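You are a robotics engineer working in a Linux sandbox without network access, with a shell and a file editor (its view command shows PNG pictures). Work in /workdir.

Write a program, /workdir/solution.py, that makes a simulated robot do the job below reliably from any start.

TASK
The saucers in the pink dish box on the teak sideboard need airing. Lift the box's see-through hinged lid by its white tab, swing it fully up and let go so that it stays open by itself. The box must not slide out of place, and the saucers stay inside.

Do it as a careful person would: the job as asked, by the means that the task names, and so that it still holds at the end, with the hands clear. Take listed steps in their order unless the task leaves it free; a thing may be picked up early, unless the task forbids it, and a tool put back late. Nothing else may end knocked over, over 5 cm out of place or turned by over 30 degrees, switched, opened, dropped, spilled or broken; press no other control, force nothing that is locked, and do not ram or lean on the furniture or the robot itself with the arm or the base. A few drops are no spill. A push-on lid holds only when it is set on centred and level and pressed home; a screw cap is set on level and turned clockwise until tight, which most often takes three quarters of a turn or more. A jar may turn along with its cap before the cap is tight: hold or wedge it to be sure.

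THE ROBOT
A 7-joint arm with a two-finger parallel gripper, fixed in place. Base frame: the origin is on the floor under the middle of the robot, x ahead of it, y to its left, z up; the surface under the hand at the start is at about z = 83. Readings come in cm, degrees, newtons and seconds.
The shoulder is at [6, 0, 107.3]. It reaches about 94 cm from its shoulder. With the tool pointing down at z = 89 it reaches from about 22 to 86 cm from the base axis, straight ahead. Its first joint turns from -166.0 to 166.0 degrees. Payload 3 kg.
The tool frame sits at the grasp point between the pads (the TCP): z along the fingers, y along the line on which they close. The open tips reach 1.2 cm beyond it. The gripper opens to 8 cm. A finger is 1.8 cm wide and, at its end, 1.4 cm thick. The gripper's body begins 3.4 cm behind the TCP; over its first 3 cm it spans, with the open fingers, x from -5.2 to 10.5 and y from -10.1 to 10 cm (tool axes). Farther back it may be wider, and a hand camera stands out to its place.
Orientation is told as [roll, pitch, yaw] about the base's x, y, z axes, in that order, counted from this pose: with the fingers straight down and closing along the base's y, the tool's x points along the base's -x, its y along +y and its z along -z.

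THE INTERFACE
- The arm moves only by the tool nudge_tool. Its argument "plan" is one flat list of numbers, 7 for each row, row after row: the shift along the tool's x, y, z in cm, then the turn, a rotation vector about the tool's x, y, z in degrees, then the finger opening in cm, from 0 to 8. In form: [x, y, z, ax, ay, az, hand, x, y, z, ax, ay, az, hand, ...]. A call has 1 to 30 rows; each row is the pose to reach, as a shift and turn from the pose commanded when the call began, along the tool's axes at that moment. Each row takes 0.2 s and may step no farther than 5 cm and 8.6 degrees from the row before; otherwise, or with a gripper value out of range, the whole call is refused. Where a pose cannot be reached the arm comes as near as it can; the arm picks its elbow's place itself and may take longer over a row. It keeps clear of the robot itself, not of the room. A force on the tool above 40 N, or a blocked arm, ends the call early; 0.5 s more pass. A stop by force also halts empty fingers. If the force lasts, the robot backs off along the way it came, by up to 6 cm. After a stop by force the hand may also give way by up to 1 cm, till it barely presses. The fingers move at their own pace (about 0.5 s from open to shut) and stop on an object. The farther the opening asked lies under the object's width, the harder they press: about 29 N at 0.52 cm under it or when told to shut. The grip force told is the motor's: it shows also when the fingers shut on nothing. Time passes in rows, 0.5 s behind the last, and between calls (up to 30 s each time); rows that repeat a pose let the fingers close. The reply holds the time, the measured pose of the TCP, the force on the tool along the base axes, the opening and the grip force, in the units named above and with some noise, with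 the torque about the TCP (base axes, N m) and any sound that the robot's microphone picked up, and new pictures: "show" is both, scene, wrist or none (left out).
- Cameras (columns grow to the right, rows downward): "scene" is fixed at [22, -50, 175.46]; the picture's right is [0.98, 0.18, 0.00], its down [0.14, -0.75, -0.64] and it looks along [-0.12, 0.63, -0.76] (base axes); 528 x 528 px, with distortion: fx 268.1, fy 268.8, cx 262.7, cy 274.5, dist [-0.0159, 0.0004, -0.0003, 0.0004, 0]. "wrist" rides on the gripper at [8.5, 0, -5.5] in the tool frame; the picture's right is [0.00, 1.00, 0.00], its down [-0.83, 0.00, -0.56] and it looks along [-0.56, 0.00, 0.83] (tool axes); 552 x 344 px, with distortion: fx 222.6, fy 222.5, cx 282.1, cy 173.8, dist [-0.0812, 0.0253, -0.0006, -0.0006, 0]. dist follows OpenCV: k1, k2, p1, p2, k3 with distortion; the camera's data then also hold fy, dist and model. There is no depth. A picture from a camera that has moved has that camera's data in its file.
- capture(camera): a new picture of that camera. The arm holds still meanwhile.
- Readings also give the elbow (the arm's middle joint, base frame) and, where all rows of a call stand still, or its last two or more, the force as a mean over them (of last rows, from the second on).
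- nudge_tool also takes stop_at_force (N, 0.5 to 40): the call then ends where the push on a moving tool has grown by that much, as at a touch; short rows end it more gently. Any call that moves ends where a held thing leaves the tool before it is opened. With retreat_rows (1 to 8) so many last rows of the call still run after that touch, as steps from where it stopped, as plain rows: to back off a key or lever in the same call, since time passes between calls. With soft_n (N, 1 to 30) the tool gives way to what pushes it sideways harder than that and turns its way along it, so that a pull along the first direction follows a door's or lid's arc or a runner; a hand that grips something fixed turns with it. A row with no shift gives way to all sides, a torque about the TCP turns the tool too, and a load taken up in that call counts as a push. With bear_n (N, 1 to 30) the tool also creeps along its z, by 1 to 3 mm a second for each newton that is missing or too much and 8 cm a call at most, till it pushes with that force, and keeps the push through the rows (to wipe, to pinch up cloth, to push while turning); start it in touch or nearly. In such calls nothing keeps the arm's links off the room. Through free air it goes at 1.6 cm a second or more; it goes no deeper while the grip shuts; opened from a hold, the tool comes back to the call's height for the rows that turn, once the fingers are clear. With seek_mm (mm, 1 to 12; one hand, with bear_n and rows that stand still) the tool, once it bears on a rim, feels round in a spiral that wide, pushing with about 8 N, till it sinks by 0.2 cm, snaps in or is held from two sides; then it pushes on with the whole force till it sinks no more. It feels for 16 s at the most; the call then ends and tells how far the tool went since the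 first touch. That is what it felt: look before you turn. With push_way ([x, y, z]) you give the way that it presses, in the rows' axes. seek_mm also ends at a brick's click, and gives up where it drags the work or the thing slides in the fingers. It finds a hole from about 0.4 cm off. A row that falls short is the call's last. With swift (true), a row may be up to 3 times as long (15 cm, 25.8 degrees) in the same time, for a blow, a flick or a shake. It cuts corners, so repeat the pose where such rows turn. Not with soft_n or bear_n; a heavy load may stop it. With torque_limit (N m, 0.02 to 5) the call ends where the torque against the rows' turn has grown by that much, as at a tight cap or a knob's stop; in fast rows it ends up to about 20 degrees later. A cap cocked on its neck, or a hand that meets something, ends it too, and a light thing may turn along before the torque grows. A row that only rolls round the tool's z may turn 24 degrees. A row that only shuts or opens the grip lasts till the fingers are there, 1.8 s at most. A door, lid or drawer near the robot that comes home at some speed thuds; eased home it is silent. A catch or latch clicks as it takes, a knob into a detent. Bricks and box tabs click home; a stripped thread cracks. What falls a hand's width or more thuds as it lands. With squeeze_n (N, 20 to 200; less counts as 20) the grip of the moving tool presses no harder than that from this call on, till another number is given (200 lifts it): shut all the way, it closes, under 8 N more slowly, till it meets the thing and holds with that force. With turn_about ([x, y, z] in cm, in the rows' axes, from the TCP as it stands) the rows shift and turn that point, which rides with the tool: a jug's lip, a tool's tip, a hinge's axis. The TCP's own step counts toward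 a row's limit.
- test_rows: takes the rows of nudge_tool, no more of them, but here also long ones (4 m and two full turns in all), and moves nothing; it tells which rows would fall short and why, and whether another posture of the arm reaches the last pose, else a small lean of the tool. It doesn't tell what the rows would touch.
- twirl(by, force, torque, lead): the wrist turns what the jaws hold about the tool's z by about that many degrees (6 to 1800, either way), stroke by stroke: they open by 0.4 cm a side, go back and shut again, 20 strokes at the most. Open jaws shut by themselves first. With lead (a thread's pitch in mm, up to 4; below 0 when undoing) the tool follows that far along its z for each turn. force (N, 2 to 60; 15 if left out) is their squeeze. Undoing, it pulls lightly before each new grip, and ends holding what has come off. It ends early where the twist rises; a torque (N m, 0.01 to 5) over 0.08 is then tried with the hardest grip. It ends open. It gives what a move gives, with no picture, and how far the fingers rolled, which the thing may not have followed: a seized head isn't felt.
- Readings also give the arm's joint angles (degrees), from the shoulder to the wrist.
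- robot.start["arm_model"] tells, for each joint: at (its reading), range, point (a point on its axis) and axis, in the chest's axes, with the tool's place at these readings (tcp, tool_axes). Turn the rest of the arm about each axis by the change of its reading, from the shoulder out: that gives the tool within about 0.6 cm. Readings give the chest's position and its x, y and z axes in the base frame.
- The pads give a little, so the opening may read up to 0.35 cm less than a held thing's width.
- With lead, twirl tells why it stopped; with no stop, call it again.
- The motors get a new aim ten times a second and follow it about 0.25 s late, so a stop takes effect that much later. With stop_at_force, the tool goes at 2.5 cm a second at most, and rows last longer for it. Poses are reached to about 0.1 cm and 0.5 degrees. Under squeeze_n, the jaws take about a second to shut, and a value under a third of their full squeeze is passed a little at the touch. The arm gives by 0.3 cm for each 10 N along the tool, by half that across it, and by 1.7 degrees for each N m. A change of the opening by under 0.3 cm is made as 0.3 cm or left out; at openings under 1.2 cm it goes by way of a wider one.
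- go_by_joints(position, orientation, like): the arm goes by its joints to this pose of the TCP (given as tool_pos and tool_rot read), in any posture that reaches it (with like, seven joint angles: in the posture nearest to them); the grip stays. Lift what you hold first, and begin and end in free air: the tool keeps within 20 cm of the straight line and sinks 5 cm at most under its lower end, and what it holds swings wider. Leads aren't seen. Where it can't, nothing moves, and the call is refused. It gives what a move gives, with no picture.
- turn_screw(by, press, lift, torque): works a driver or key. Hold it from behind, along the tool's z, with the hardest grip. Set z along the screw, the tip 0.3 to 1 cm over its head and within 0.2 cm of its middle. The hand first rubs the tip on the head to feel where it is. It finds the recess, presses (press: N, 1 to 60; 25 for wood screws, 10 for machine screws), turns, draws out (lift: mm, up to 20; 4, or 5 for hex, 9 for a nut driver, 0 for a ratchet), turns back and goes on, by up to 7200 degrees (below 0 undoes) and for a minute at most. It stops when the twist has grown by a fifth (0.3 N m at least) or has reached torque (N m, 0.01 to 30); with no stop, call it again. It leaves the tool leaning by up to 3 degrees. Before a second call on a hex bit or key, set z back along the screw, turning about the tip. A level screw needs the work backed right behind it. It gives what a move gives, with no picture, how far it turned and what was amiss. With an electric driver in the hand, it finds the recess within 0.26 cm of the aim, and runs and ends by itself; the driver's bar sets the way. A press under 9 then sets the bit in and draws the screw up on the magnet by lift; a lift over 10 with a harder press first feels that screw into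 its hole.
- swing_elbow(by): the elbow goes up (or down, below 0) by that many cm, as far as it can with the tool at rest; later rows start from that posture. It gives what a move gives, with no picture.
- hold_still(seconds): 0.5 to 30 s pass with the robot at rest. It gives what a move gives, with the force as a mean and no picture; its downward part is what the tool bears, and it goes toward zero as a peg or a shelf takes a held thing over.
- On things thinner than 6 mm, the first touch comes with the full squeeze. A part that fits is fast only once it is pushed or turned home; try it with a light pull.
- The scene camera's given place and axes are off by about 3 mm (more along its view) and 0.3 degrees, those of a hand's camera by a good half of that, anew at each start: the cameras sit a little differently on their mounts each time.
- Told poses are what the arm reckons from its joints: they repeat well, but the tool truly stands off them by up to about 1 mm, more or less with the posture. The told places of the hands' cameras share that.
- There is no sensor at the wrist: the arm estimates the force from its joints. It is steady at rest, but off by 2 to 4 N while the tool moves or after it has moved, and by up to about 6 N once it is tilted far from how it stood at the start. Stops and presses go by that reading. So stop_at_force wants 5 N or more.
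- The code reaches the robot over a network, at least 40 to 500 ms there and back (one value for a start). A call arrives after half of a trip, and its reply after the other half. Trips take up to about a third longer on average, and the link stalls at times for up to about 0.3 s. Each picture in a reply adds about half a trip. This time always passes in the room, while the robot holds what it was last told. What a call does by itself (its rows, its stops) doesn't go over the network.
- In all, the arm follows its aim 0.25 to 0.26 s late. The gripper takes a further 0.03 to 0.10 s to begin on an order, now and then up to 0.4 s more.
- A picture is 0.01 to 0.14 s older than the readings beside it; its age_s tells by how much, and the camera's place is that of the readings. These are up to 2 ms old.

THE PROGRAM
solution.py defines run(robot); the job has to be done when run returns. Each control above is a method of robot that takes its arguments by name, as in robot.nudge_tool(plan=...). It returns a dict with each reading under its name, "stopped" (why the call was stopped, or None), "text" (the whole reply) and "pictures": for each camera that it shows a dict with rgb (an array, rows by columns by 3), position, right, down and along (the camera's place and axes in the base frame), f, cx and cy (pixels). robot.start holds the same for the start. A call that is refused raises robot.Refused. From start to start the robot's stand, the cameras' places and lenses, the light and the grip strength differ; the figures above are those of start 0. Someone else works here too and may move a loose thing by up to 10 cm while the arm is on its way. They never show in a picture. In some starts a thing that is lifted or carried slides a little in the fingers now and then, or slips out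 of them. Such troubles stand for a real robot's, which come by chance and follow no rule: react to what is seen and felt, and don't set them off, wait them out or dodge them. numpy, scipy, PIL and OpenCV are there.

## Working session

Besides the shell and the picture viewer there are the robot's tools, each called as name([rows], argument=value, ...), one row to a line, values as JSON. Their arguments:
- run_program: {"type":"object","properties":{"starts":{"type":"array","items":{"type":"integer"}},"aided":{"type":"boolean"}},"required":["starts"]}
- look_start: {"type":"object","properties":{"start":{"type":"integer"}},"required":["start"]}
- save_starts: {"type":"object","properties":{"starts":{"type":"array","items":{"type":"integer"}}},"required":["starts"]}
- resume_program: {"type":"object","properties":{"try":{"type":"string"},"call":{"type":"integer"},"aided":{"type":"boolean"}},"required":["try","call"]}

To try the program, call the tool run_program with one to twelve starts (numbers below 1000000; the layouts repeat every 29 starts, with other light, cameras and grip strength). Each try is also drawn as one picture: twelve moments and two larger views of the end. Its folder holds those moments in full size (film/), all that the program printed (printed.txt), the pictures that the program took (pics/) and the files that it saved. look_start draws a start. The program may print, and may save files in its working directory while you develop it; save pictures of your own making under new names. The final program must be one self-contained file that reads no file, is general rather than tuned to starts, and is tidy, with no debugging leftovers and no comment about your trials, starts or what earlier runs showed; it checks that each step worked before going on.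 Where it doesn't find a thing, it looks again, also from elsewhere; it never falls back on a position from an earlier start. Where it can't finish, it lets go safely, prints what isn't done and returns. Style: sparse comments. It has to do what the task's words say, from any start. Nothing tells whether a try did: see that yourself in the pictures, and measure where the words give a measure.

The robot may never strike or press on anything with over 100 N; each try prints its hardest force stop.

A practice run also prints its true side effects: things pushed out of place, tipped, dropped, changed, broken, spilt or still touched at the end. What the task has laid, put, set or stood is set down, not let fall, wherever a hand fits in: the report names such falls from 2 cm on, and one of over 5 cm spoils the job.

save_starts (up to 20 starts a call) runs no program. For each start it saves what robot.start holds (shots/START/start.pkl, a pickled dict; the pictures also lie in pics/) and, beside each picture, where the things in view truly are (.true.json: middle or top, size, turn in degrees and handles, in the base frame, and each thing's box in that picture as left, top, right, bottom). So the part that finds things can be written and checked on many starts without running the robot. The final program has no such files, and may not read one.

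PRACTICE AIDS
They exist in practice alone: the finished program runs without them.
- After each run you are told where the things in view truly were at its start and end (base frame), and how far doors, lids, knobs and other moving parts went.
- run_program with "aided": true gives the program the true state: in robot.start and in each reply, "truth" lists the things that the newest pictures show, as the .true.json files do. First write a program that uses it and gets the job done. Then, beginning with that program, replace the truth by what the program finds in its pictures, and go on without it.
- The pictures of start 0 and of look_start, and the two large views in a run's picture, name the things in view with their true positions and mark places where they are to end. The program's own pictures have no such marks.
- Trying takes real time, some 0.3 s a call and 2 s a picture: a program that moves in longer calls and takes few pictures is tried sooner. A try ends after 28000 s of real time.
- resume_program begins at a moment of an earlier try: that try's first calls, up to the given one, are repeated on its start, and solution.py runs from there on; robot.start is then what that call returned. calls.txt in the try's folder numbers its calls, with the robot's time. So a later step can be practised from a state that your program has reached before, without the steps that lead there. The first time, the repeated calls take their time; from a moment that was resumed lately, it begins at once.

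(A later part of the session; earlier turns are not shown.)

View /workdir/pics/sc0.png

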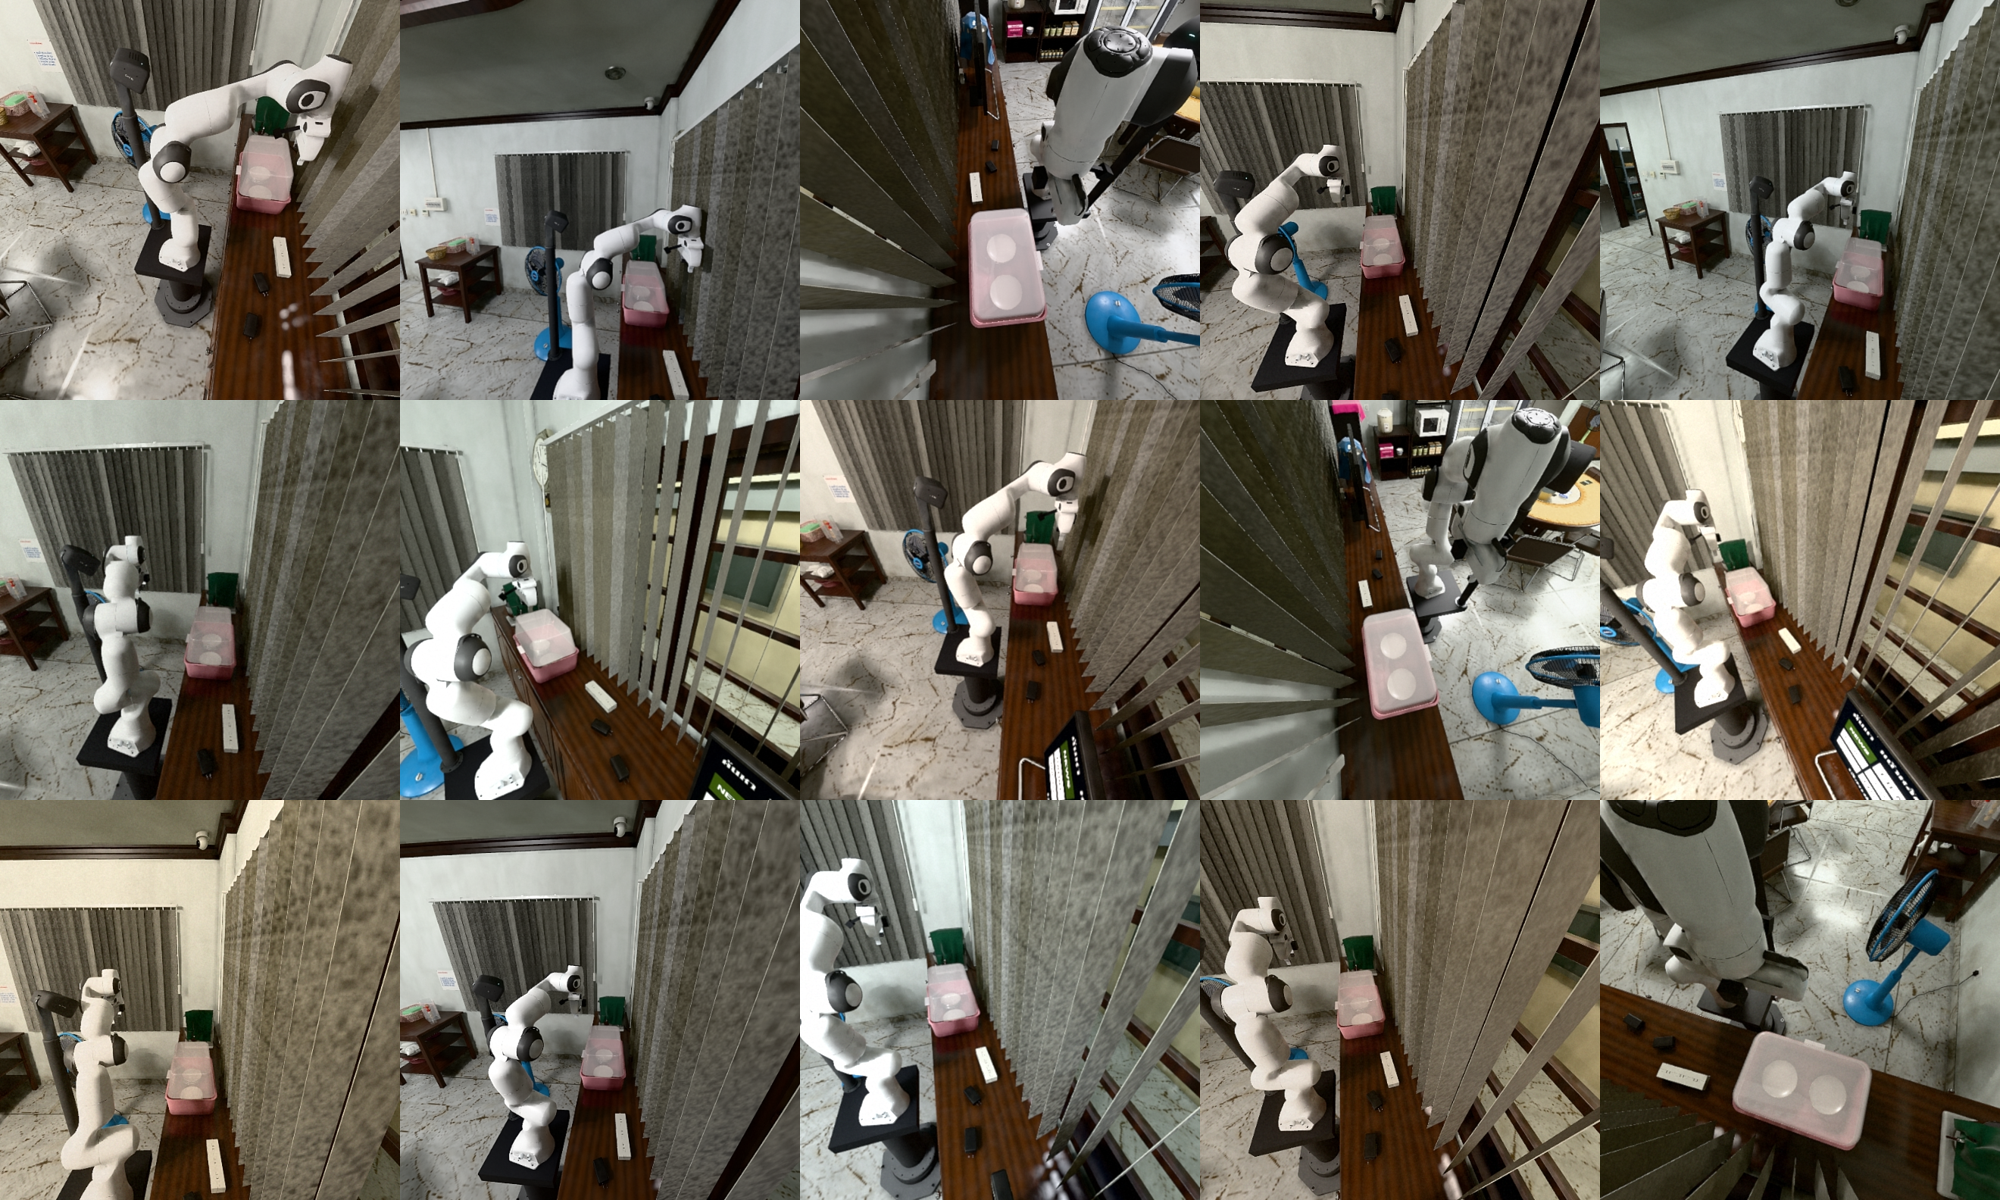

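View /workdir/pics/wr.png

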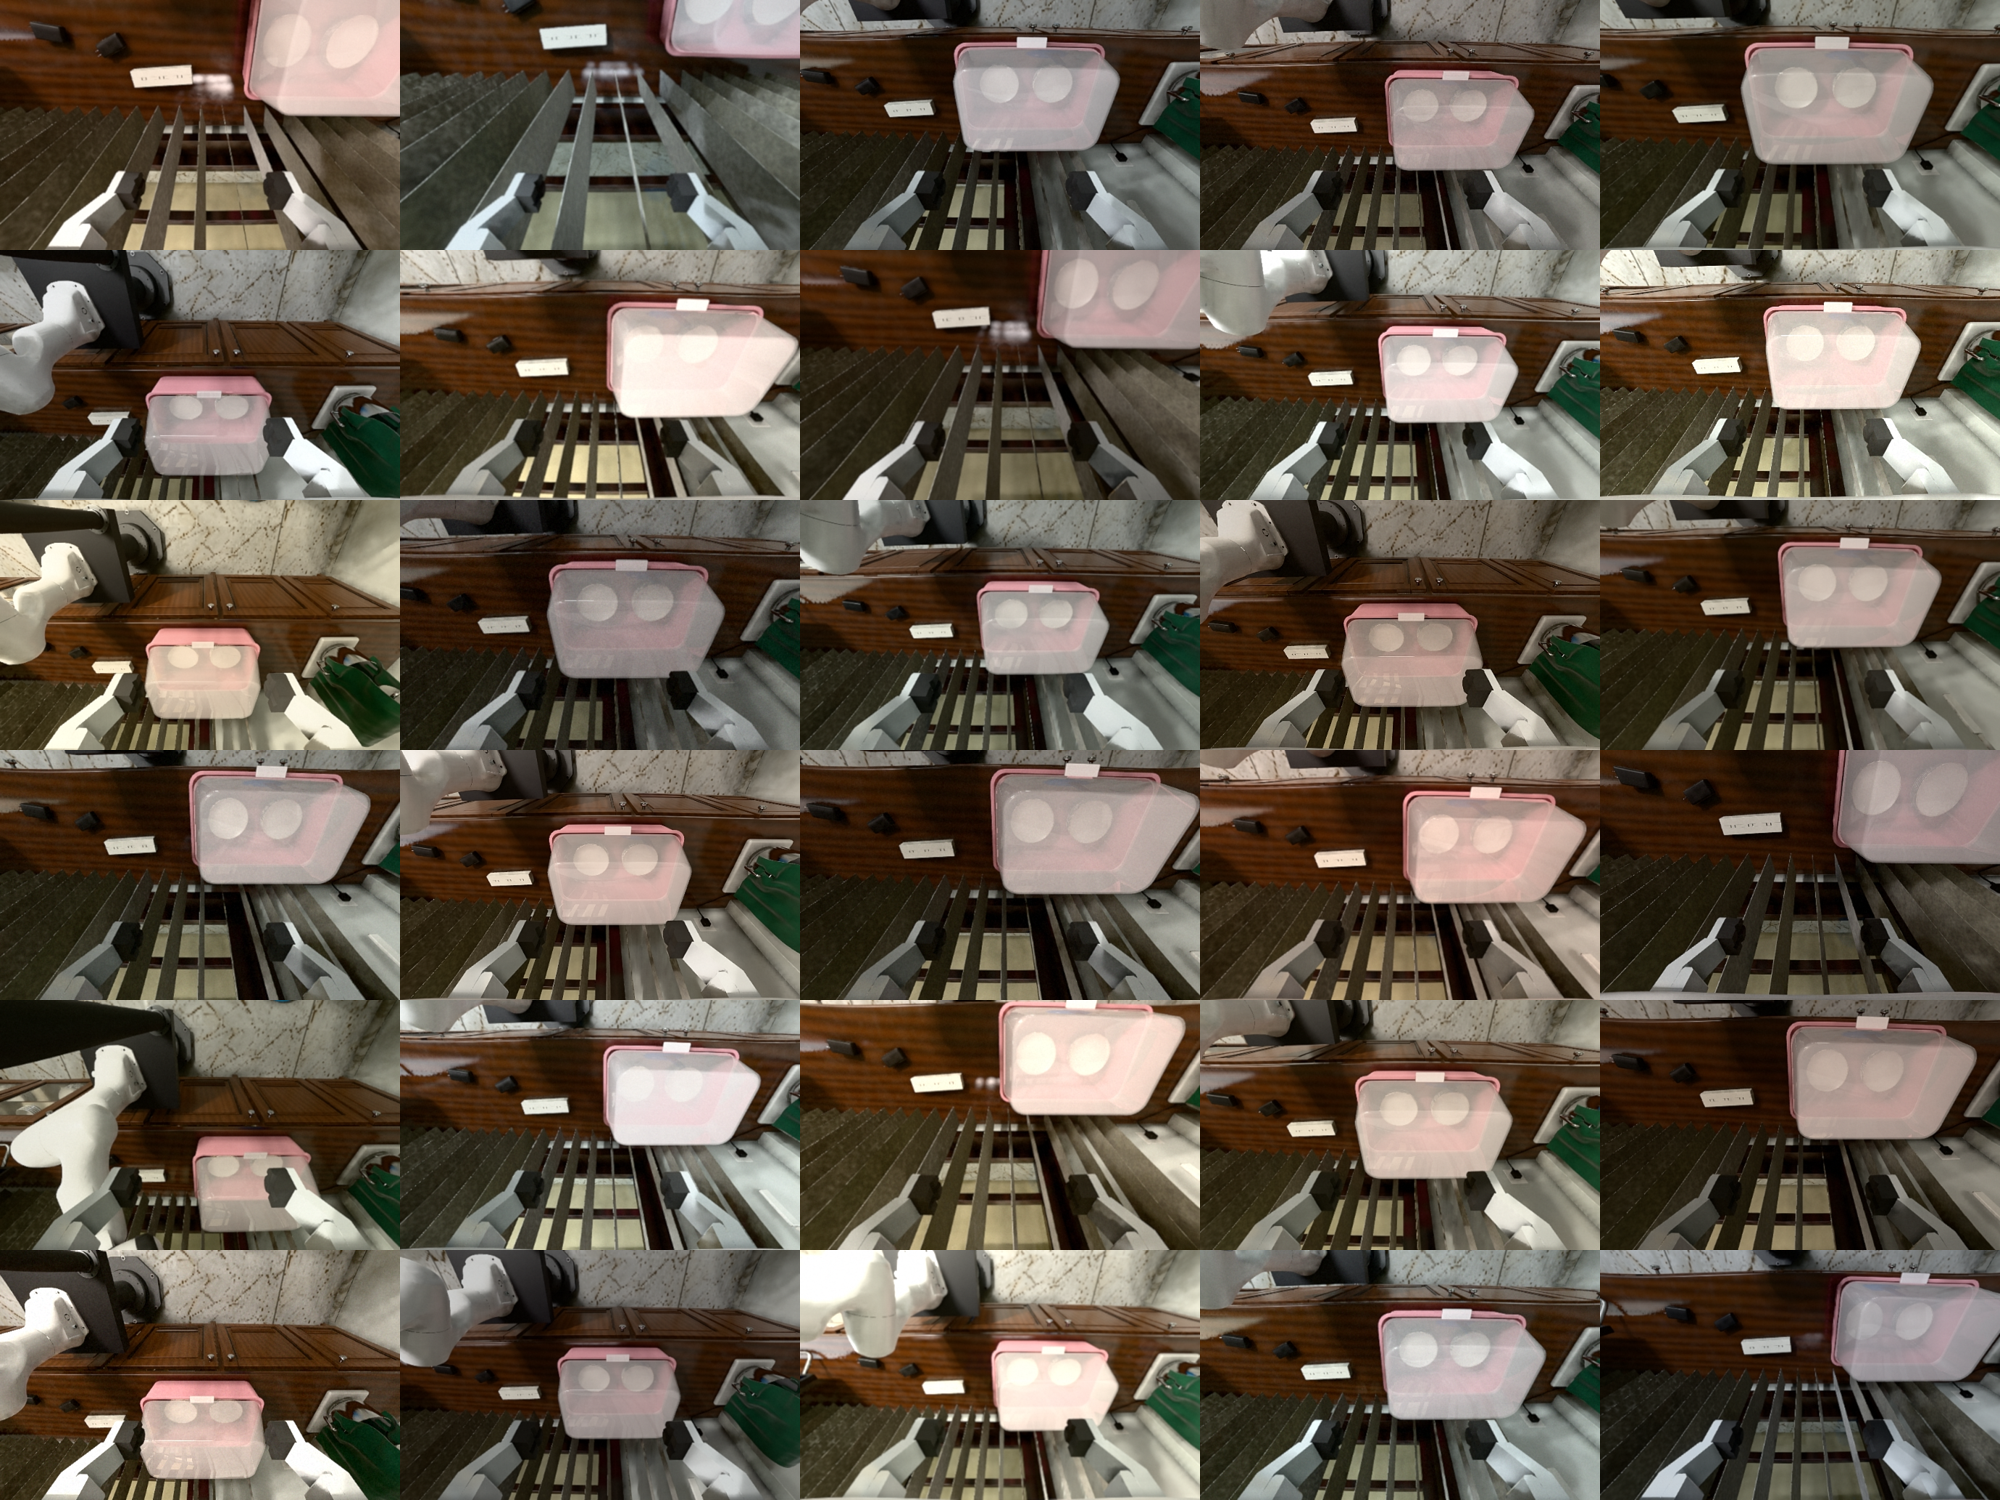

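```bash
cd /workdir; cat > lib.py <<'E'
import pickle,json,numpy as np,cv2
def load(s): return pickle.load(open(f'shots/{s}/start.pkl','rb'))
def truth(s):
    for t in json.load(open(f'shots/{s}/pics/000_scene.true.json'))['things']:
        if 'dish box' in t['name']: return t
def K(p): return np.array([[p['f'],0,p['cx']],[0,p.get('fy',p['f']),p['cy']],[0,0,1.]])
def R(p): return np.array([p['right'],p['down'],p['along']],float)
def proj(p,X):
    X=np.atleast_2d(X).astype(float)
    c=(X-p['position'])@R(p).T
    return cv2.projectPoints(c,np.zeros(3),np.zeros(3),K(p),np.array(p['dist'],float))[0][:,0]
def ray(p,uv):
    n=cv2.undistortPoints(np.array(uv,float).reshape(-1,1,2),K(p),np.array(p['dist'],float))[:,0]
    return np.c_[n,np.ones(len(n))]@R(p)
def onz(p,uv,z):
    d=ray(p,uv);return p['position']+d*((z-p['position'][2])/d[:,2:3])
E
python3 -c "
from lib import *
from PIL import Image
im=Image.new('RGB',(1600,1200))
for i,(s,c) in enumerate([(4,'wrist'),(11,'wrist'),(13,'wrist'),(5,'wrist'),(17,'wrist'),(6,'wrist'),(20,'wrist'),(25,'wrist'),(15,'scene'),(0,'scene'),(6,'scene'),(14,'scene')]):
    p=load(s)['pictures'][c];u,v=proj(p,truth(s)['handles'][0])[0]
    a=cv2.warpAffine(p['rgb'],np.array([[4,0,200-4*u],[0,4,200-4*v]]),(400,400),flags=cv2.INTER_CUBIC)
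    cv2.circle(a,(200,200),2,(255,0,0),-1)
    im.paste(Image.fromarray(a),(i%4*400,i//4*400))
im.save('pics/z.png')
"
```

```text
(no output)
```

View /workdir/pics/z.png

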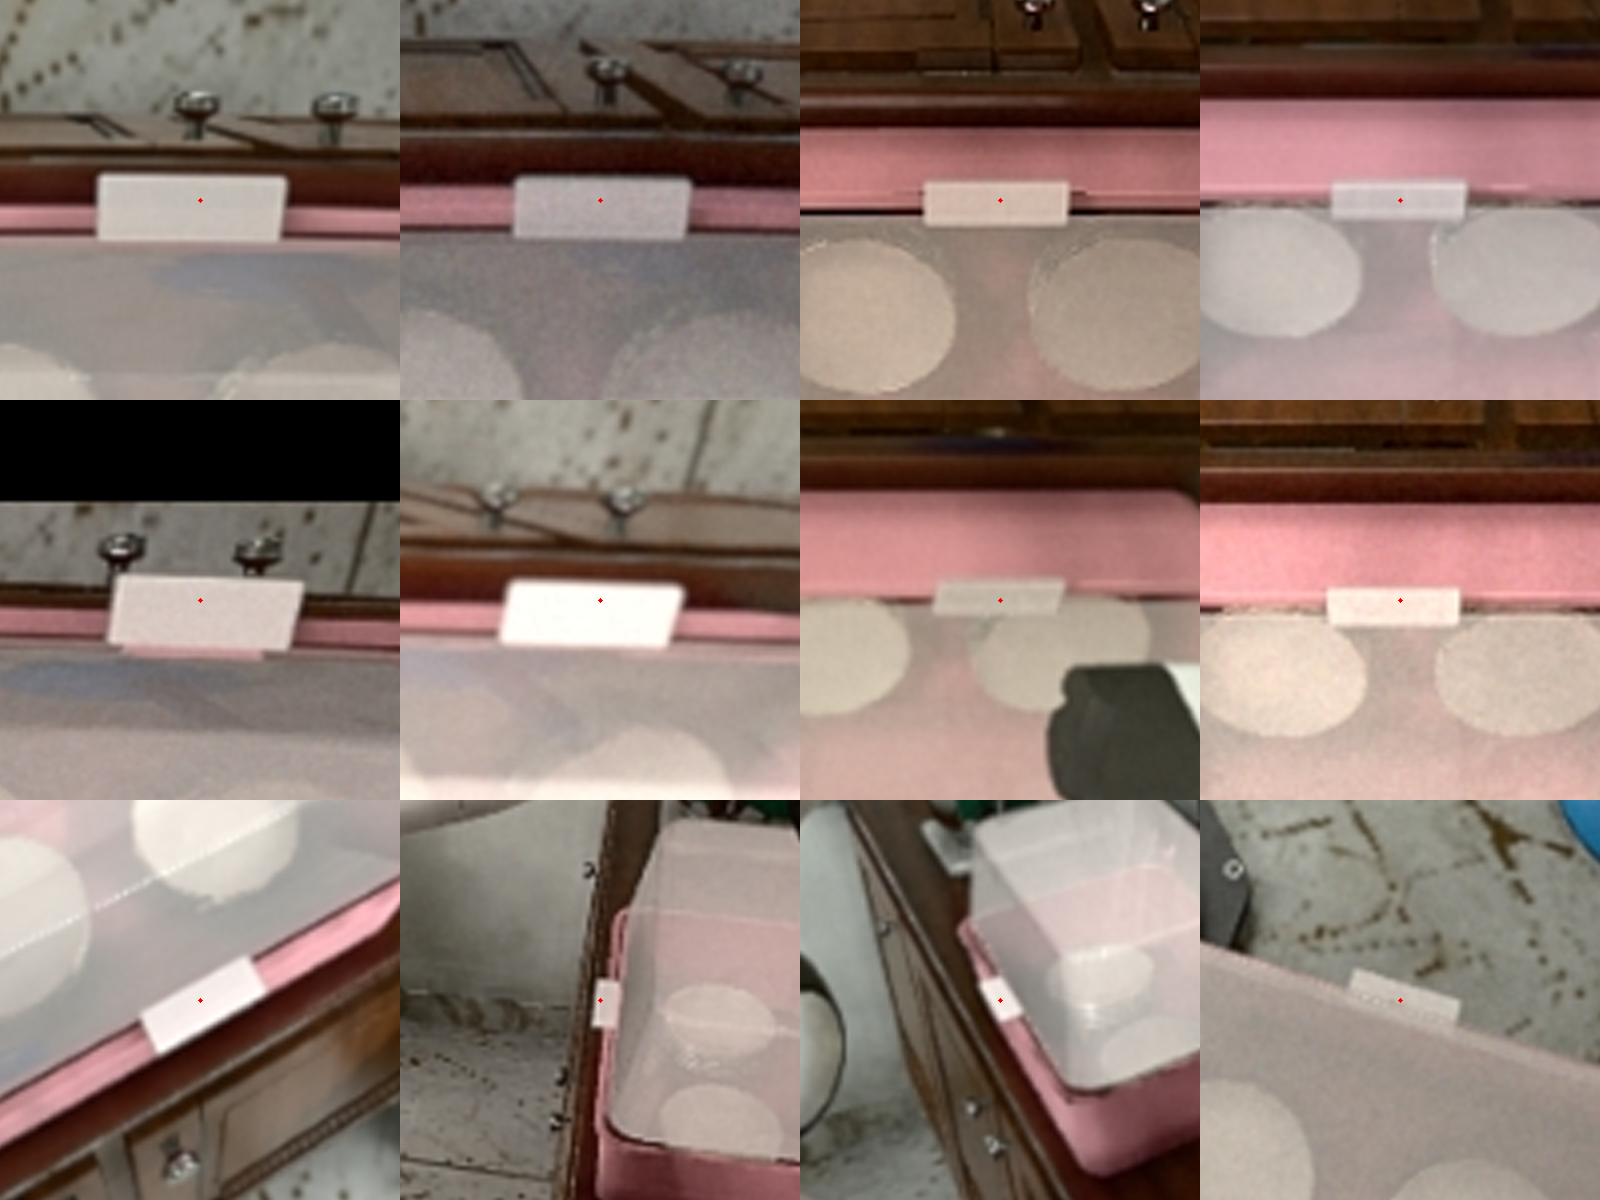

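```bash
cd /workdir; cat > base.py <<'E'
import numpy as np, cv2, pickle
from scipy.spatial.transform import Rotation as Rot
R0=np.diag([-1.,1.,-1.])
UP=np.array([0,0,1.])
def rot(axis,deg): return Rot.from_rotvec(np.radians(deg)*np.asarray(axis,float)).as_matrix()
class Arm:
    def __init__(s,robot):
        s.robot=robot;s.last=robot.start;s.hand=8.;s.shots=[]
        s.sync()
    def pose(s):
        return np.array(s.last['tool_pos'],float),Rot.from_euler('xyz',s.last['tool_rot'],degrees=True).as_matrix()@R0
    def sync(s): s.p,s.R=s.pose()
    def log(s,tag):
        r=s.last
        print(tag,r['t'],r['tool_pos'],r['tool_rot'],'F',r['ft_force'],'T',r['torque'],'w',r['gripper_width'],r['finger_force'],r['joint angles'],r['stopped'],[l for l in r['text'].split('\n') if 'sound' in l or 'heard' in l])
    def rows(s,poses,hand=None,**kw):
        if hand is not None: s.hand=hand
        for i in range(0,len(poses),30):
            plan=[]
            for p,R in poses[i:i+30]:
                plan+=[*(s.R.T@(p-s.p)),*Rot.from_matrix(s.R.T@R).as_rotvec(degrees=True),s.hand]
            s.last=s.robot.nudge_tool(plan=[float(v) for v in plan],**kw)
            s.p,s.R=p,R
            if s.last['stopped']:
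                s.sync();return False
        return True
    def move(s,p,R=None,step=4.,turn=7.,**kw):
        p=np.array(p,float);R=s.R if R is None else R
        rv=Rot.from_matrix(R@s.R.T).as_rotvec()
        n=int(max(1,np.ceil(np.linalg.norm(p-s.p)/step),np.ceil(np.degrees(np.linalg.norm(rv))/turn)))
        return s.rows([(s.p+(p-s.p)*k/n,Rot.from_rotvec(rv*k/n).as_matrix()@s.R) for k in range(1,n+1)],**kw)
    def look(s,cam='wrist'):
        r=s.robot.capture(camera=cam);p=r['pictures'][cam];s.shots.append((p,r.get('truth')))
        pickle.dump(s.shots,open('shots.pkl','wb'))
        return p,r
def lid(r):
    t=r['truth']
    if isinstance(t,dict): t=t.get('things',t)
    for x in t:
        if 'dish box lid' in x['name']: return x
E
cat base.py - > solution.py <<'E'
def run(robot):
    a=Arm(robot);L=lid(robot.start);print(L)
    h=np.array(L['handles'][0])
    a.move(h+[-2,0,30],R0);a.log('v1');a.look()
    Rd=rot(UP,90)@R0
    Rg=rot([0,1,0],-90)@Rd
    a.move(h+[-14,0,18],rot([0,1,0],-45)@Rd);a.log('v2');a.look()
    a.move(h+[-8,0,8],rot([0,1,0],-55)@Rd);a.log('v3');a.look()
    a.move(h+[-9,0,0],Rg);a.log('v4');a.look();a.look('scene')
    a.move(h+[-4,0,0],Rg);a.log('v5');a.look()
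    a.move(h+[-4,0,-2],Rg);a.log('v6');a.look()
    a.move(h+[-4,-5,2],Rg);a.log('v7');a.look()
    a.move(h+[-4,-5,-1],rot(UP,20)@Rg);a.log('v8');a.look()
    print(a.last['text'])
E
```

```text
(no output)
```

run_program(starts=[2], aided=true)

```text
start 2: the program ran to its end; ended at 15 s after 17 calls; force stops 0; side effects: none; picture: runs/004_start2/film.png
truly, at the start (base frame, cm): pink dish box lid middle [36.7, 50.0, 105.4], turned to -0.0 degrees (shut 0.0, open 60.0); back blind slat middle [62.0, 39.6, 145.5], turned to 0.0 degrees (shut -2.0, open 70.0); back blind slat middle [62.0, 47.2, 145.5], turned to 0.0 degrees (shut -2.0, open 70.0); back blind slat middle [62.0, 31.9, 145.5], turned to 0.0 degrees (shut -2.0, open 70.0); back blind slat middle [62.0, 54.9, 145.5], turned to 0.0 degrees (shut -2.0, open 70.0); back blind slat middle [62.0, 24.3, 145.5], turned to 0.0 degrees (shut -2.0, open 70.0); back blind slat middle [62.0, 62.5, 145.5], turned to 0.0 degrees (shut -2.0, open 70.0)
truly, at the end (base frame, cm): pink dish box lid middle [36.7, 50.0, 105.4], turned to -0.0 degrees (shut 0.0, open 60.0); cake saucer middle [37.0, 40.8, 87.6], turned -95.0 degrees; pink dish box middle [37.0, 50.0, 89.2], turned -90.0 degrees; cake saucer middle [36.9, 60.0, 87.6], turned -82.0 degrees
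truly, parts that move: pink dish box lid turns from 0 (shut) to 60 (open) degrees: -0 at the start, -0 to -0 on the way, -0 at the end; back blind slat turns from -2 (shut) to 70 (open) degrees: 0 at the start, 0 to 0 on the way, 0 at the end; back blind slat turns from -2 (shut) to 70 (open) degrees: 0 at the start, 0 to 0 on the way, 0 at the end; back blind slat turns from -2 (shut) to 70 (open) degrees: 0 at the start, 0 to 0 on the way, 0 at the end; back blind slat turns from -2 (shut) to 70 (open) degrees: 0 at the start, 0 to 0 on the way, 0 at the end; back blind slat turns from -2 (shut) to 70 (open) degrees: 0 at the start, 0 to 0 on the way, 0 at the end; back blind slat turns from -2 (shut) to 70 (open) degrees: 0 at the start, 0 to 0 on the way, 0 at the end
{'name': 'pink dish box lid', 'centre': [36.7, 50.0, 105.4], 'handles': [[22.0, 50.0, 96.4]], 'moves': 'turns', 'axis': [0.0, 1.0, 0.0], 'pivot': [50.7, 50.0, 95.8], 'now': -0.0, 'shut_open': [0.0, 60.0]}
v1 1.6 [19.93, 50.07, 126.34] [-0.1, 0.0, 0.0] F [-0.4, -0.5, 1.0] T [0.0, 0.0, -0.07] w 8.0 0.1 [65.3, -6.6, 8.5, 97.7, 1.0, 88.8, 73.6] None []
v2 5.5 [7.99, 50.01, 114.37] [-45.2, 0.3, 90.0] F [0.5, -0.9, -0.6] T [0.05, -0.18, 0.02] w 8.0 0.3 [77.2, -6.8, 25.0, 120.0, -41.8, 80.7, 24.2] None []
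v3 7.0 [14.0, 49.98, 104.41] [-55.0, 0.0, 89.8] F [-0.5, -1.2, -2.2] T [-0.01, -0.27, 0.06] w 8.0 0.1 [73.6, 0.7, 24.3, 128.9, -57.8, 74.1, 37.5] None []
v4 9.2 [12.93, 50.06, 96.39] [-90.2, 0.0, 90.1] F [-1.1, -3.7, -1.8] T [-0.04, -0.41, 0.51] w 8.0 0.1 [88.6, 26.2, 19.5, 123.7, -80.4, 105.5, 61.1] None []
v5 10.7 [18.01, 50.07, 96.41] [-90.1, 0.0, 90.1] F [-0.9, -0.9, -2.1] T [-0.06, -0.51, 0.23] w 8.0 0.1 [84.7, 24.3, 17.0, 126.4, -84.6, 101.2, 60.8] None []
v6 11.8 [17.97, 50.05, 94.32] [-90.1, 0.0, 90.1] F [-1.6, -1.8, -2.4] T [0.03, -0.42, 0.27] w 8.0 0.1 [84.9, 27.3, 16.8, 125.5, -84.8, 101.4, 62.9] None []
v7 13.1 [18.04, 45.02, 98.41] [-90.0, 0.1, 90.2] F [-0.2, -1.8, -2.6] T [-0.01, -0.57, 0.18] w 8.0 0.2 [83.7, 15.4, 18.7, 136.5, -82.0, 99.8, 62.2] None []
v8 14.7 [18.0, 45.06, 95.34] [-90.3, -0.1, 109.7] F [-1.1, -1.3, -2.9] T [0.11, -0.61, 0.1] w 8.0 0.1 [82.3, 12.4, 18.1, 147.7, -100.5, 90.5, 69.2] None []
t: 14.7
tool_pos: [18.0, 45.06, 95.34]
tool_rot: [-90.3, -0.1, 109.7]
ft_force: [-1.1, -1.3, -2.9]
torque: [0.11, -0.61, 0.1]
gripper_width: 8.0
finger_force: 0.1
joint angles: [82.3, 12.4, 18.1, 147.7, -100.5, 90.5, 69.2]
elbow: [5.41, 14.69, 136.5]
joints allow a turn about the tool's z of: [50.0, -270.0]
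chest position: [0.0, -0.01, 107.29]
chest axes: [[1.0, 0.0, 0.0], [0.0, 1.0, 0.0001], [0.0, -0.0001, 1.0]]
```

```bash
cd /workdir; ls runs/004_start2 runs/004_start2/pics; cat > sheet.py <<'E'
import sys,glob
from PIL import Image
def sheet(fs,out,cols=3,w=640):
    ims=[Image.open(f).convert('RGB') for f in fs]
    h=int(w*344/552)
    S=Image.new('RGB',(cols*w,h*((len(ims)+cols-1)//cols)))
    for i,m in enumerate(ims):
        k=min(w/m.width,h/m.height)
        S.paste(m.resize((int(m.width*k),int(m.height*k)),Image.BICUBIC),(i%cols*w,i//cols*h))
    S.save(out)
if __name__=='__main__':
    sheet(sys.argv[4:],sys.argv[1],int(sys.argv[2]),int(sys.argv[3]))
E
python3 sheet.py pics/a.png 3 660 runs/004_start2/pics/*.png
```

```text
runs/004_start2:
calls.txt
film
film.png
pics
printed.txt
shots.pkl
solution.py

runs/004_start2/pics:
000_scene.json
000_scene.png
000_wrist.json
000_wrist.png
002_wrist.json
002_wrist.png
005_wrist.json
005_wrist.png
007_wrist.json
007_wrist.png
009_wrist.json
009_wrist.png
010_scene.json
010_scene.png
012_wrist.json
012_wrist.png
014_wrist.json
014_wrist.png
016_wrist.json
016_wrist.png
019_wrist.json
019_wrist.png
```

View /workdir/pics/a.png

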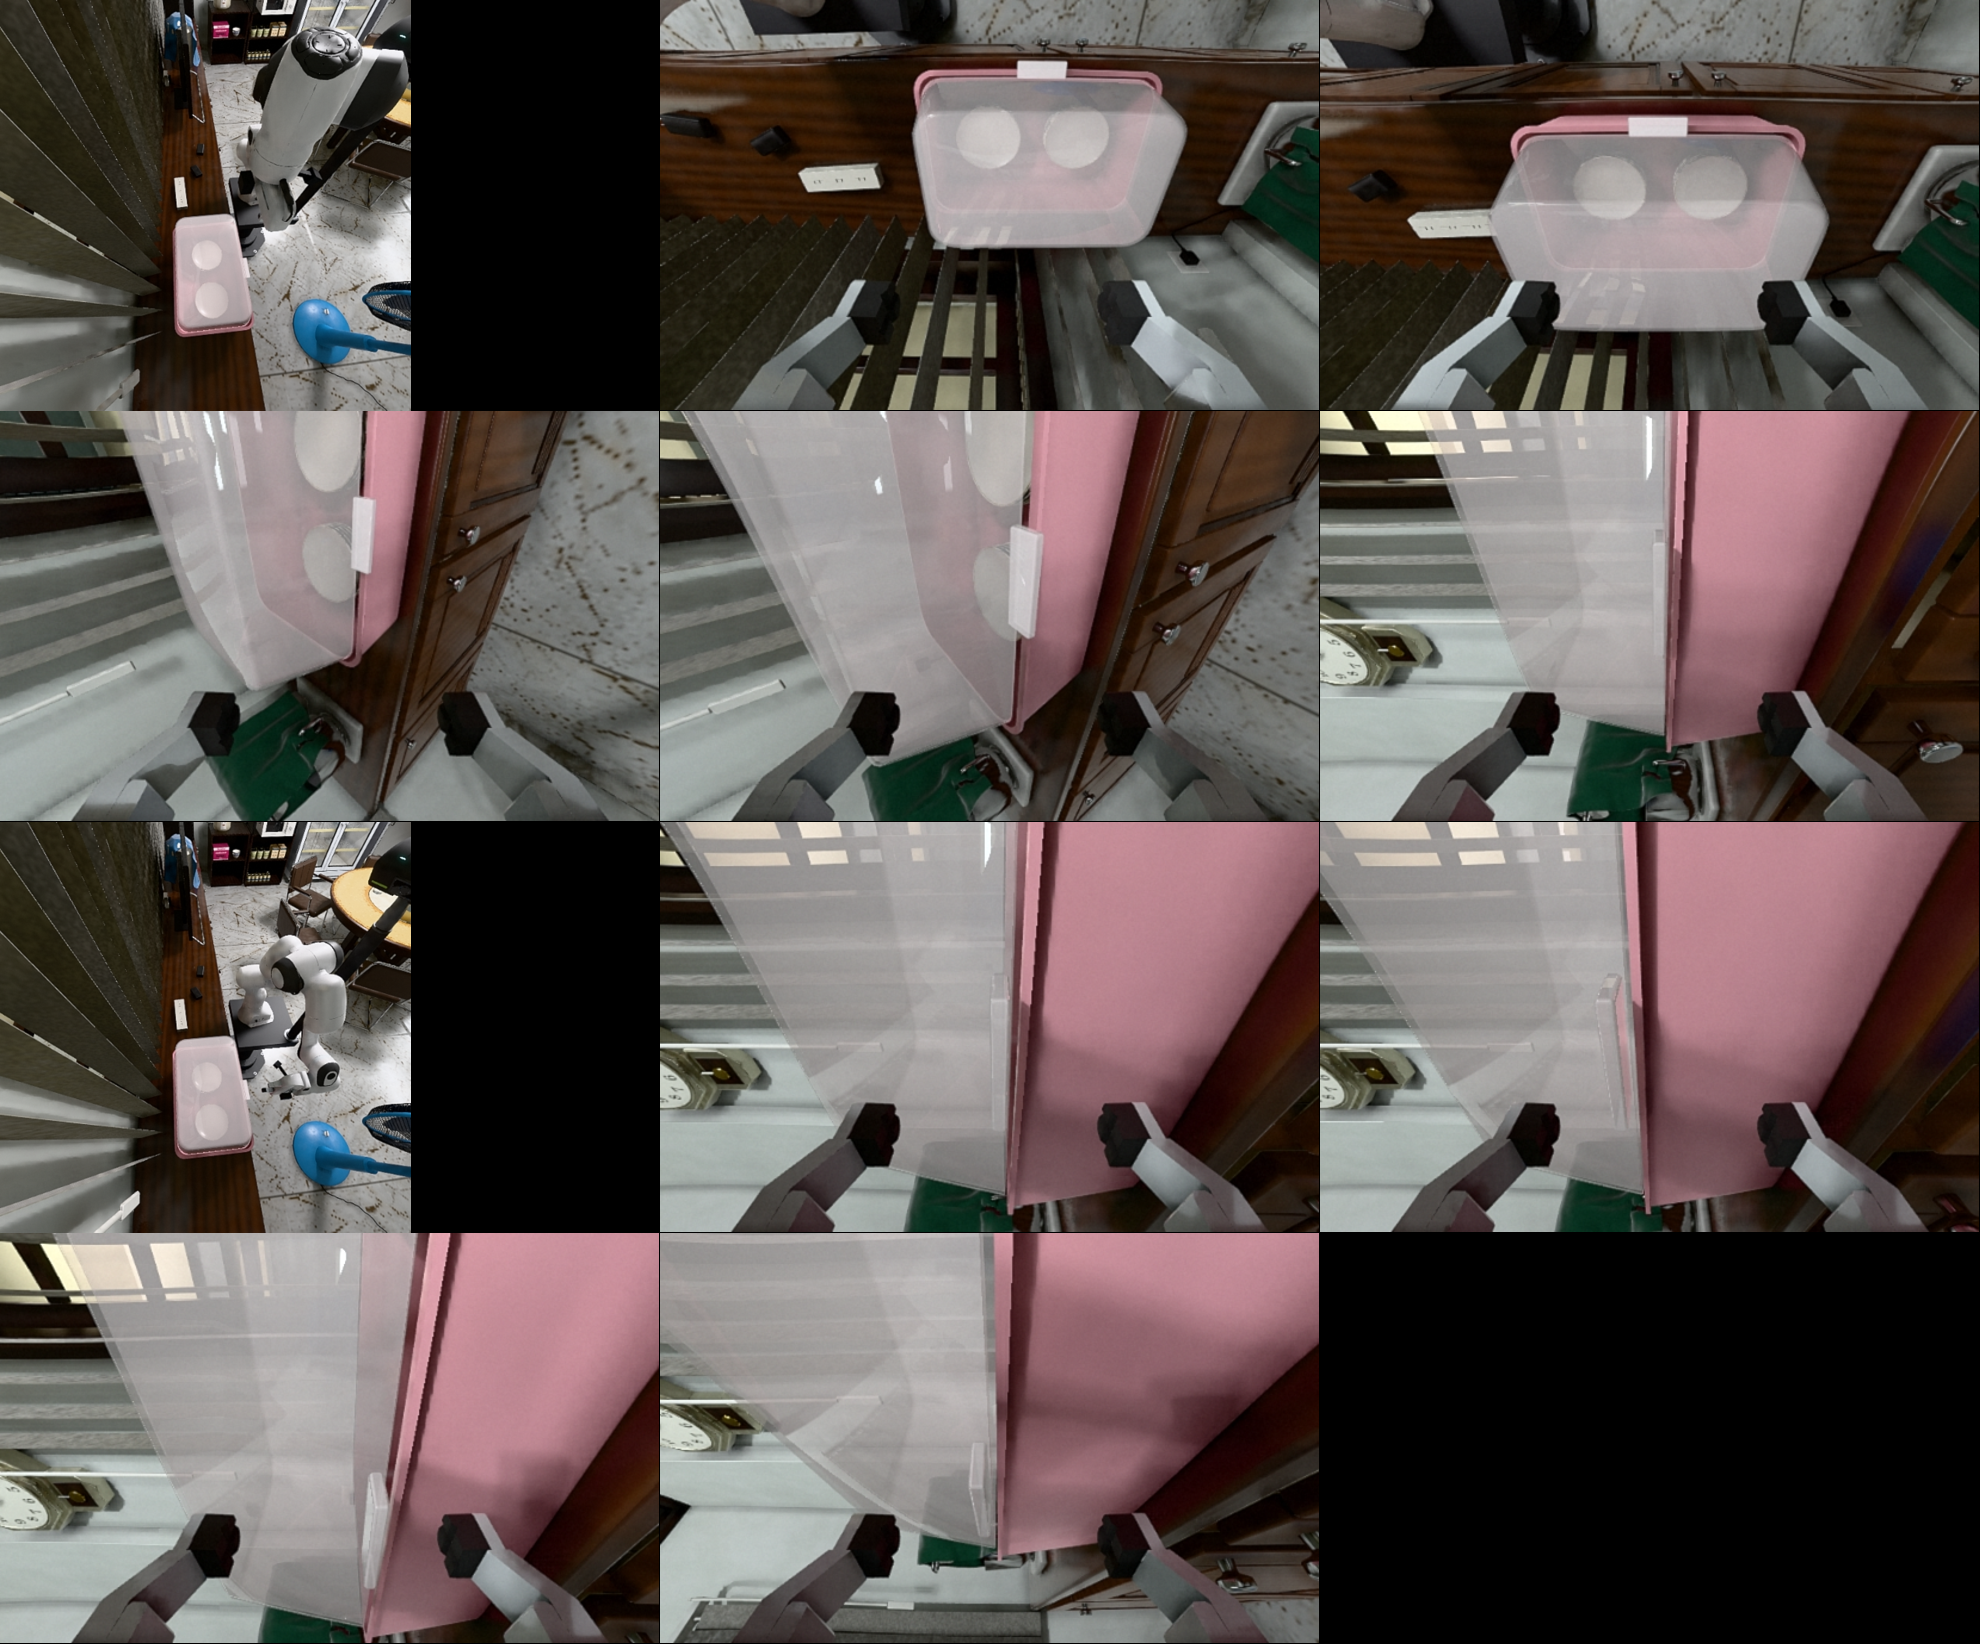

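```bash
cd /workdir; cat > m.py <<'E'
from lib import *
S=pickle.load(open('runs/004_start2/shots.pkl','rb'))
for p,t in S:
    for x in t:
        if 'slat' not in x['name'] and 'lid' not in x['name']: print(x)
    print()
def rect(p,z,h,k=40):
    xs=np.arange(-3,4,1/k);ys=np.arange(-7,7,1/k)
    X,Y=np.meshgrid(xs+h[0],ys+h[1],indexing='ij')
    uv=proj(p,np.c_[X.ravel(),Y.ravel(),np.full(X.size,z)]).reshape(*X.shape,2).astype(np.float32)
    a=cv2.remap(p['rgb'],uv,None,cv2.INTER_CUBIC)
    for i in range(7):
        for j in range(14): cv2.circle(a,(j*k,i*k),1,(255,0,0) if (i,j)==(3,7) else (0,0,255),-1)
    return a
h=[22,50]
ps=[(load(17)['pictures']['wrist'],[22,55]),(load(2)['pictures']['wrist'],h)]+[(S[i][0],h) for i in range(3)]
im=np.vstack([np.hstack([rect(p,z,hh) for z in(96.7,96.1,95.5)]) for p,hh in ps])
cv2.imwrite('pics/a.png',im[...,::-1])
E
python3 m.py
```

```text
{'name': 'pink dish box', 'centre': [37.0, 50.0, 89.2], 'size': [42.0, 28.0, 12.5], 'yaw': -90.0, 'tilt': 0, 'foot_top_z': [83.0, 95.5]}
{'name': 'cake saucer', 'centre': [37.0, 40.8, 87.6], 'size': [12.9, 12.9, 2.0], 'yaw': -95.0, 'tilt': 0, 'foot_top_z': [86.6, 88.6]}
{'name': 'cake saucer', 'centre': [36.9, 60.0, 87.6], 'size': [12.9, 12.9, 2.0], 'yaw': -82.0, 'tilt': 0, 'foot_top_z': [86.6, 88.6]}
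{'name': 'cake saucer', 'centre': [37.0, 40.8, 86.8], 'size': [12.9, 12.9, 2.0], 'yaw': -95.0, 'tilt': 0, 'foot_top_z': [85.8, 87.8]}
{'name': 'cake saucer', 'centre': [36.9, 60.0, 86.8], 'size': [12.9, 12.9, 2.0], 'yaw': -82.0, 'tilt': 0, 'foot_top_z': [85.8, 87.8]}

{'name': 'pink dish box', 'centre': [37.0, 50.0, 89.2], 'size': [42.0, 28.0, 12.5], 'yaw': -90.0, 'tilt': 0, 'foot_top_z': [83.0, 95.5]}
{'name': 'cake saucer', 'centre': [37.0, 40.8, 87.6], 'size': [12.9, 12.9, 2.0], 'yaw': -95.0, 'tilt': 0, 'foot_top_z': [86.6, 88.6]}
{'name': 'cake saucer', 'centre': [36.9, 60.0, 87.6], 'size': [12.9, 12.9, 2.0], 'yaw': -82.0, 'tilt': 0, 'foot_top_z': [86.6, 88.6]}
{'name': 'cake saucer', 'centre': [37.0, 40.8, 86.8], 'size': [12.9, 12.9, 2.0], 'yaw': -95.0, 'tilt': 0, 'foot_top_z': [85.8, 87.8]}
{'name': 'cake saucer', 'centre': [36.9, 60.0, 86.8], 'size': [12.9, 12.9, 2.0], 'yaw': -82.0, 'tilt': 0, 'foot_top_z': [85.8, 87.8]}
{'name': 'cake saucer', 'centre': [37.0, 40.8, 86.0], 'size': [12.9, 12.9, 2.0], 'yaw': -95.0, 'tilt': 0, 'foot_top_z': [85.0, 87.0]}
{'name': 'cake saucer', 'centre': [36.9, 60.0, 86.0], 'size': [12.9, 12.9, 2.0], 'yaw': -82.0, 'tilt': 0, 'foot_top_z': [85.0, 87.0]}
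{'name': 'cake saucer', 'centre': [37.0, 40.8, 85.2], 'size': [12.9, 12.9, 2.0], 'yaw': -95.0, 'tilt': 0, 'foot_top_z': [84.2, 86.2]}
{'name': 'cake saucer', 'centre': [36.9, 60.0, 85.2], 'size': [12.9, 12.9, 2.0], 'yaw': -82.0, 'tilt': 0, 'foot_top_z': [84.2, 86.2]}
{'name': 'cake saucer', 'centre': [37.0, 40.8, 84.4], 'size': [12.9, 12.9, 2.0], 'yaw': -95.0, 'tilt': 0, 'foot_top_z': [83.4, 85.4]}

{'name': 'pink dish box', 'centre': [37.0, 50.0, 89.2], 'size': [42.0, 28.0, 12.5], 'yaw': -90.0, 'tilt': 0, 'foot_top_z': [83.0, 95.5]}
{'name': 'cake saucer', 'centre': [37.0, 40.8, 87.6], 'size': [12.9, 12.9, 2.0], 'yaw': -95.0, 'tilt': 0, 'foot_top_z': [86.6, 88.6]}
{'name': 'cake saucer', 'centre': [36.9, 60.0, 87.6], 'size': [12.9, 12.9, 2.0], 'yaw': -82.0, 'tilt': 0, 'foot_top_z': [86.6, 88.6]}
{'name': 'cake saucer', 'centre': [37.0, 40.8, 86.8], 'size': [12.9, 12.9, 2.0], 'yaw': -95.0, 'tilt': 0, 'foot_top_z': [85.8, 87.8]}
{'name': 'cake saucer', 'centre': [36.9, 60.0, 86.8], 'size': [12.9, 12.9, 2.0], 'yaw': -82.0, 'tilt': 0, 'foot_top_z': [85.8, 87.8]}
{'name': 'cake saucer', 'centre': [37.0, 40.8, 86.0], 'size': [12.9, 12.9, 2.0], 'yaw': -95.0, 'tilt': 0, 'foot_top_z': [85.0, 87.0]}

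{'name': 'pink dish box', 'centre': [37.0, 50.0, 89.2], 'size': [42.0, 28.0, 12.5], 'yaw': -90.0, 'tilt': 0, 'foot_top_z': [83.0, 95.5]}
{'name': 'cake saucer', 'centre': [37.0, 40.8, 87.6], 'size': [12.9, 12.9, 2.0], 'yaw': -95.0, 'tilt': 0, 'foot_top_z': [86.6, 88.6]}
{'name': 'cake saucer', 'centre': [36.9, 60.0, 87.6], 'size': [12.9, 12.9, 2.0], 'yaw': -82.0, 'tilt': 0, 'foot_top_z': [86.6, 88.6]}

{'name': 'pink dish box', 'centre': [37.0, 50.0, 89.2], 'size': [42.0, 28.0, 12.5], 'yaw': -90.0, 'tilt': 0, 'foot_top_z': [83.0, 95.5]}
{'name': 'cake saucer', 'centre': [37.0, 40.8, 87.6], 'size': [12.9, 12.9, 2.0], 'yaw': -95.0, 'tilt': 0, 'foot_top_z': [86.6, 88.6]}
{'name': 'cake saucer', 'centre': [36.9, 60.0, 87.6], 'size': [12.9, 12.9, 2.0], 'yaw': -82.0, 'tilt': 0, 'foot_top_z': [86.6, 88.6]}

{'name': 'pink dish box', 'centre': [37.0, 50.0, 89.2], 'size': [42.0, 28.0, 12.5], 'yaw': -90.0, 'tilt': 0, 'foot_top_z': [83.0, 95.5]}
{'name': 'cake saucer', 'centre': [37.0, 40.8, 87.6], 'size': [12.9, 12.9, 2.0], 'yaw': -95.0, 'tilt': 0, 'foot_top_z': [86.6, 88.6]}
{'name': 'cake saucer', 'centre': [36.9, 60.0, 87.6], 'size': [12.9, 12.9, 2.0], 'yaw': -82.0, 'tilt': 0, 'foot_top_z': [86.6, 88.6]}

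{'name': 'pink dish box', 'centre': [37.0, 50.0, 89.2], 'size': [42.0, 28.0, 12.5], 'yaw': -90.0, 'tilt': 0, 'foot_top_z': [83.0, 95.5]}
{'name': 'cake saucer', 'centre': [37.0, 40.8, 87.6], 'size': [12.9, 12.9, 2.0], 'yaw': -95.0, 'tilt': 0, 'foot_top_z': [86.6, 88.6]}
{'name': 'cake saucer', 'centre': [36.9, 60.0, 87.6], 'size': [12.9, 12.9, 2.0], 'yaw': -82.0, 'tilt': 0, 'foot_top_z': [86.6, 88.6]}

{'name': 'cake saucer', 'centre': [37.0, 40.8, 87.6], 'size': [12.9, 12.9, 2.0], 'yaw': -95.0, 'tilt': 0, 'foot_top_z': [86.6, 88.6]}
{'name': 'pink dish box', 'centre': [37.0, 50.0, 89.2], 'size': [42.0, 28.0, 12.5], 'yaw': -90.0, 'tilt': 0, 'foot_top_z': [83.0, 95.5]}
{'name': 'cake saucer', 'centre': [36.9, 60.0, 87.6], 'size': [12.9, 12.9, 2.0], 'yaw': -82.0, 'tilt': 0, 'foot_top_z': [86.6, 88.6]}

{'name': 'cake saucer', 'centre': [37.0, 40.8, 87.6], 'size': [12.9, 12.9, 2.0], 'yaw': -95.0, 'tilt': 0, 'foot_top_z': [86.6, 88.6]}
{'name': 'pink dish box', 'centre': [37.0, 50.0, 89.2], 'size': [42.0, 28.0, 12.5], 'yaw': -90.0, 'tilt': 0, 'foot_top_z': [83.0, 95.5]}
{'name': 'cake saucer', 'centre': [36.9, 60.0, 87.6], 'size': [12.9, 12.9, 2.0], 'yaw': -82.0, 'tilt': 0, 'foot_top_z': [86.6, 88.6]}
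```

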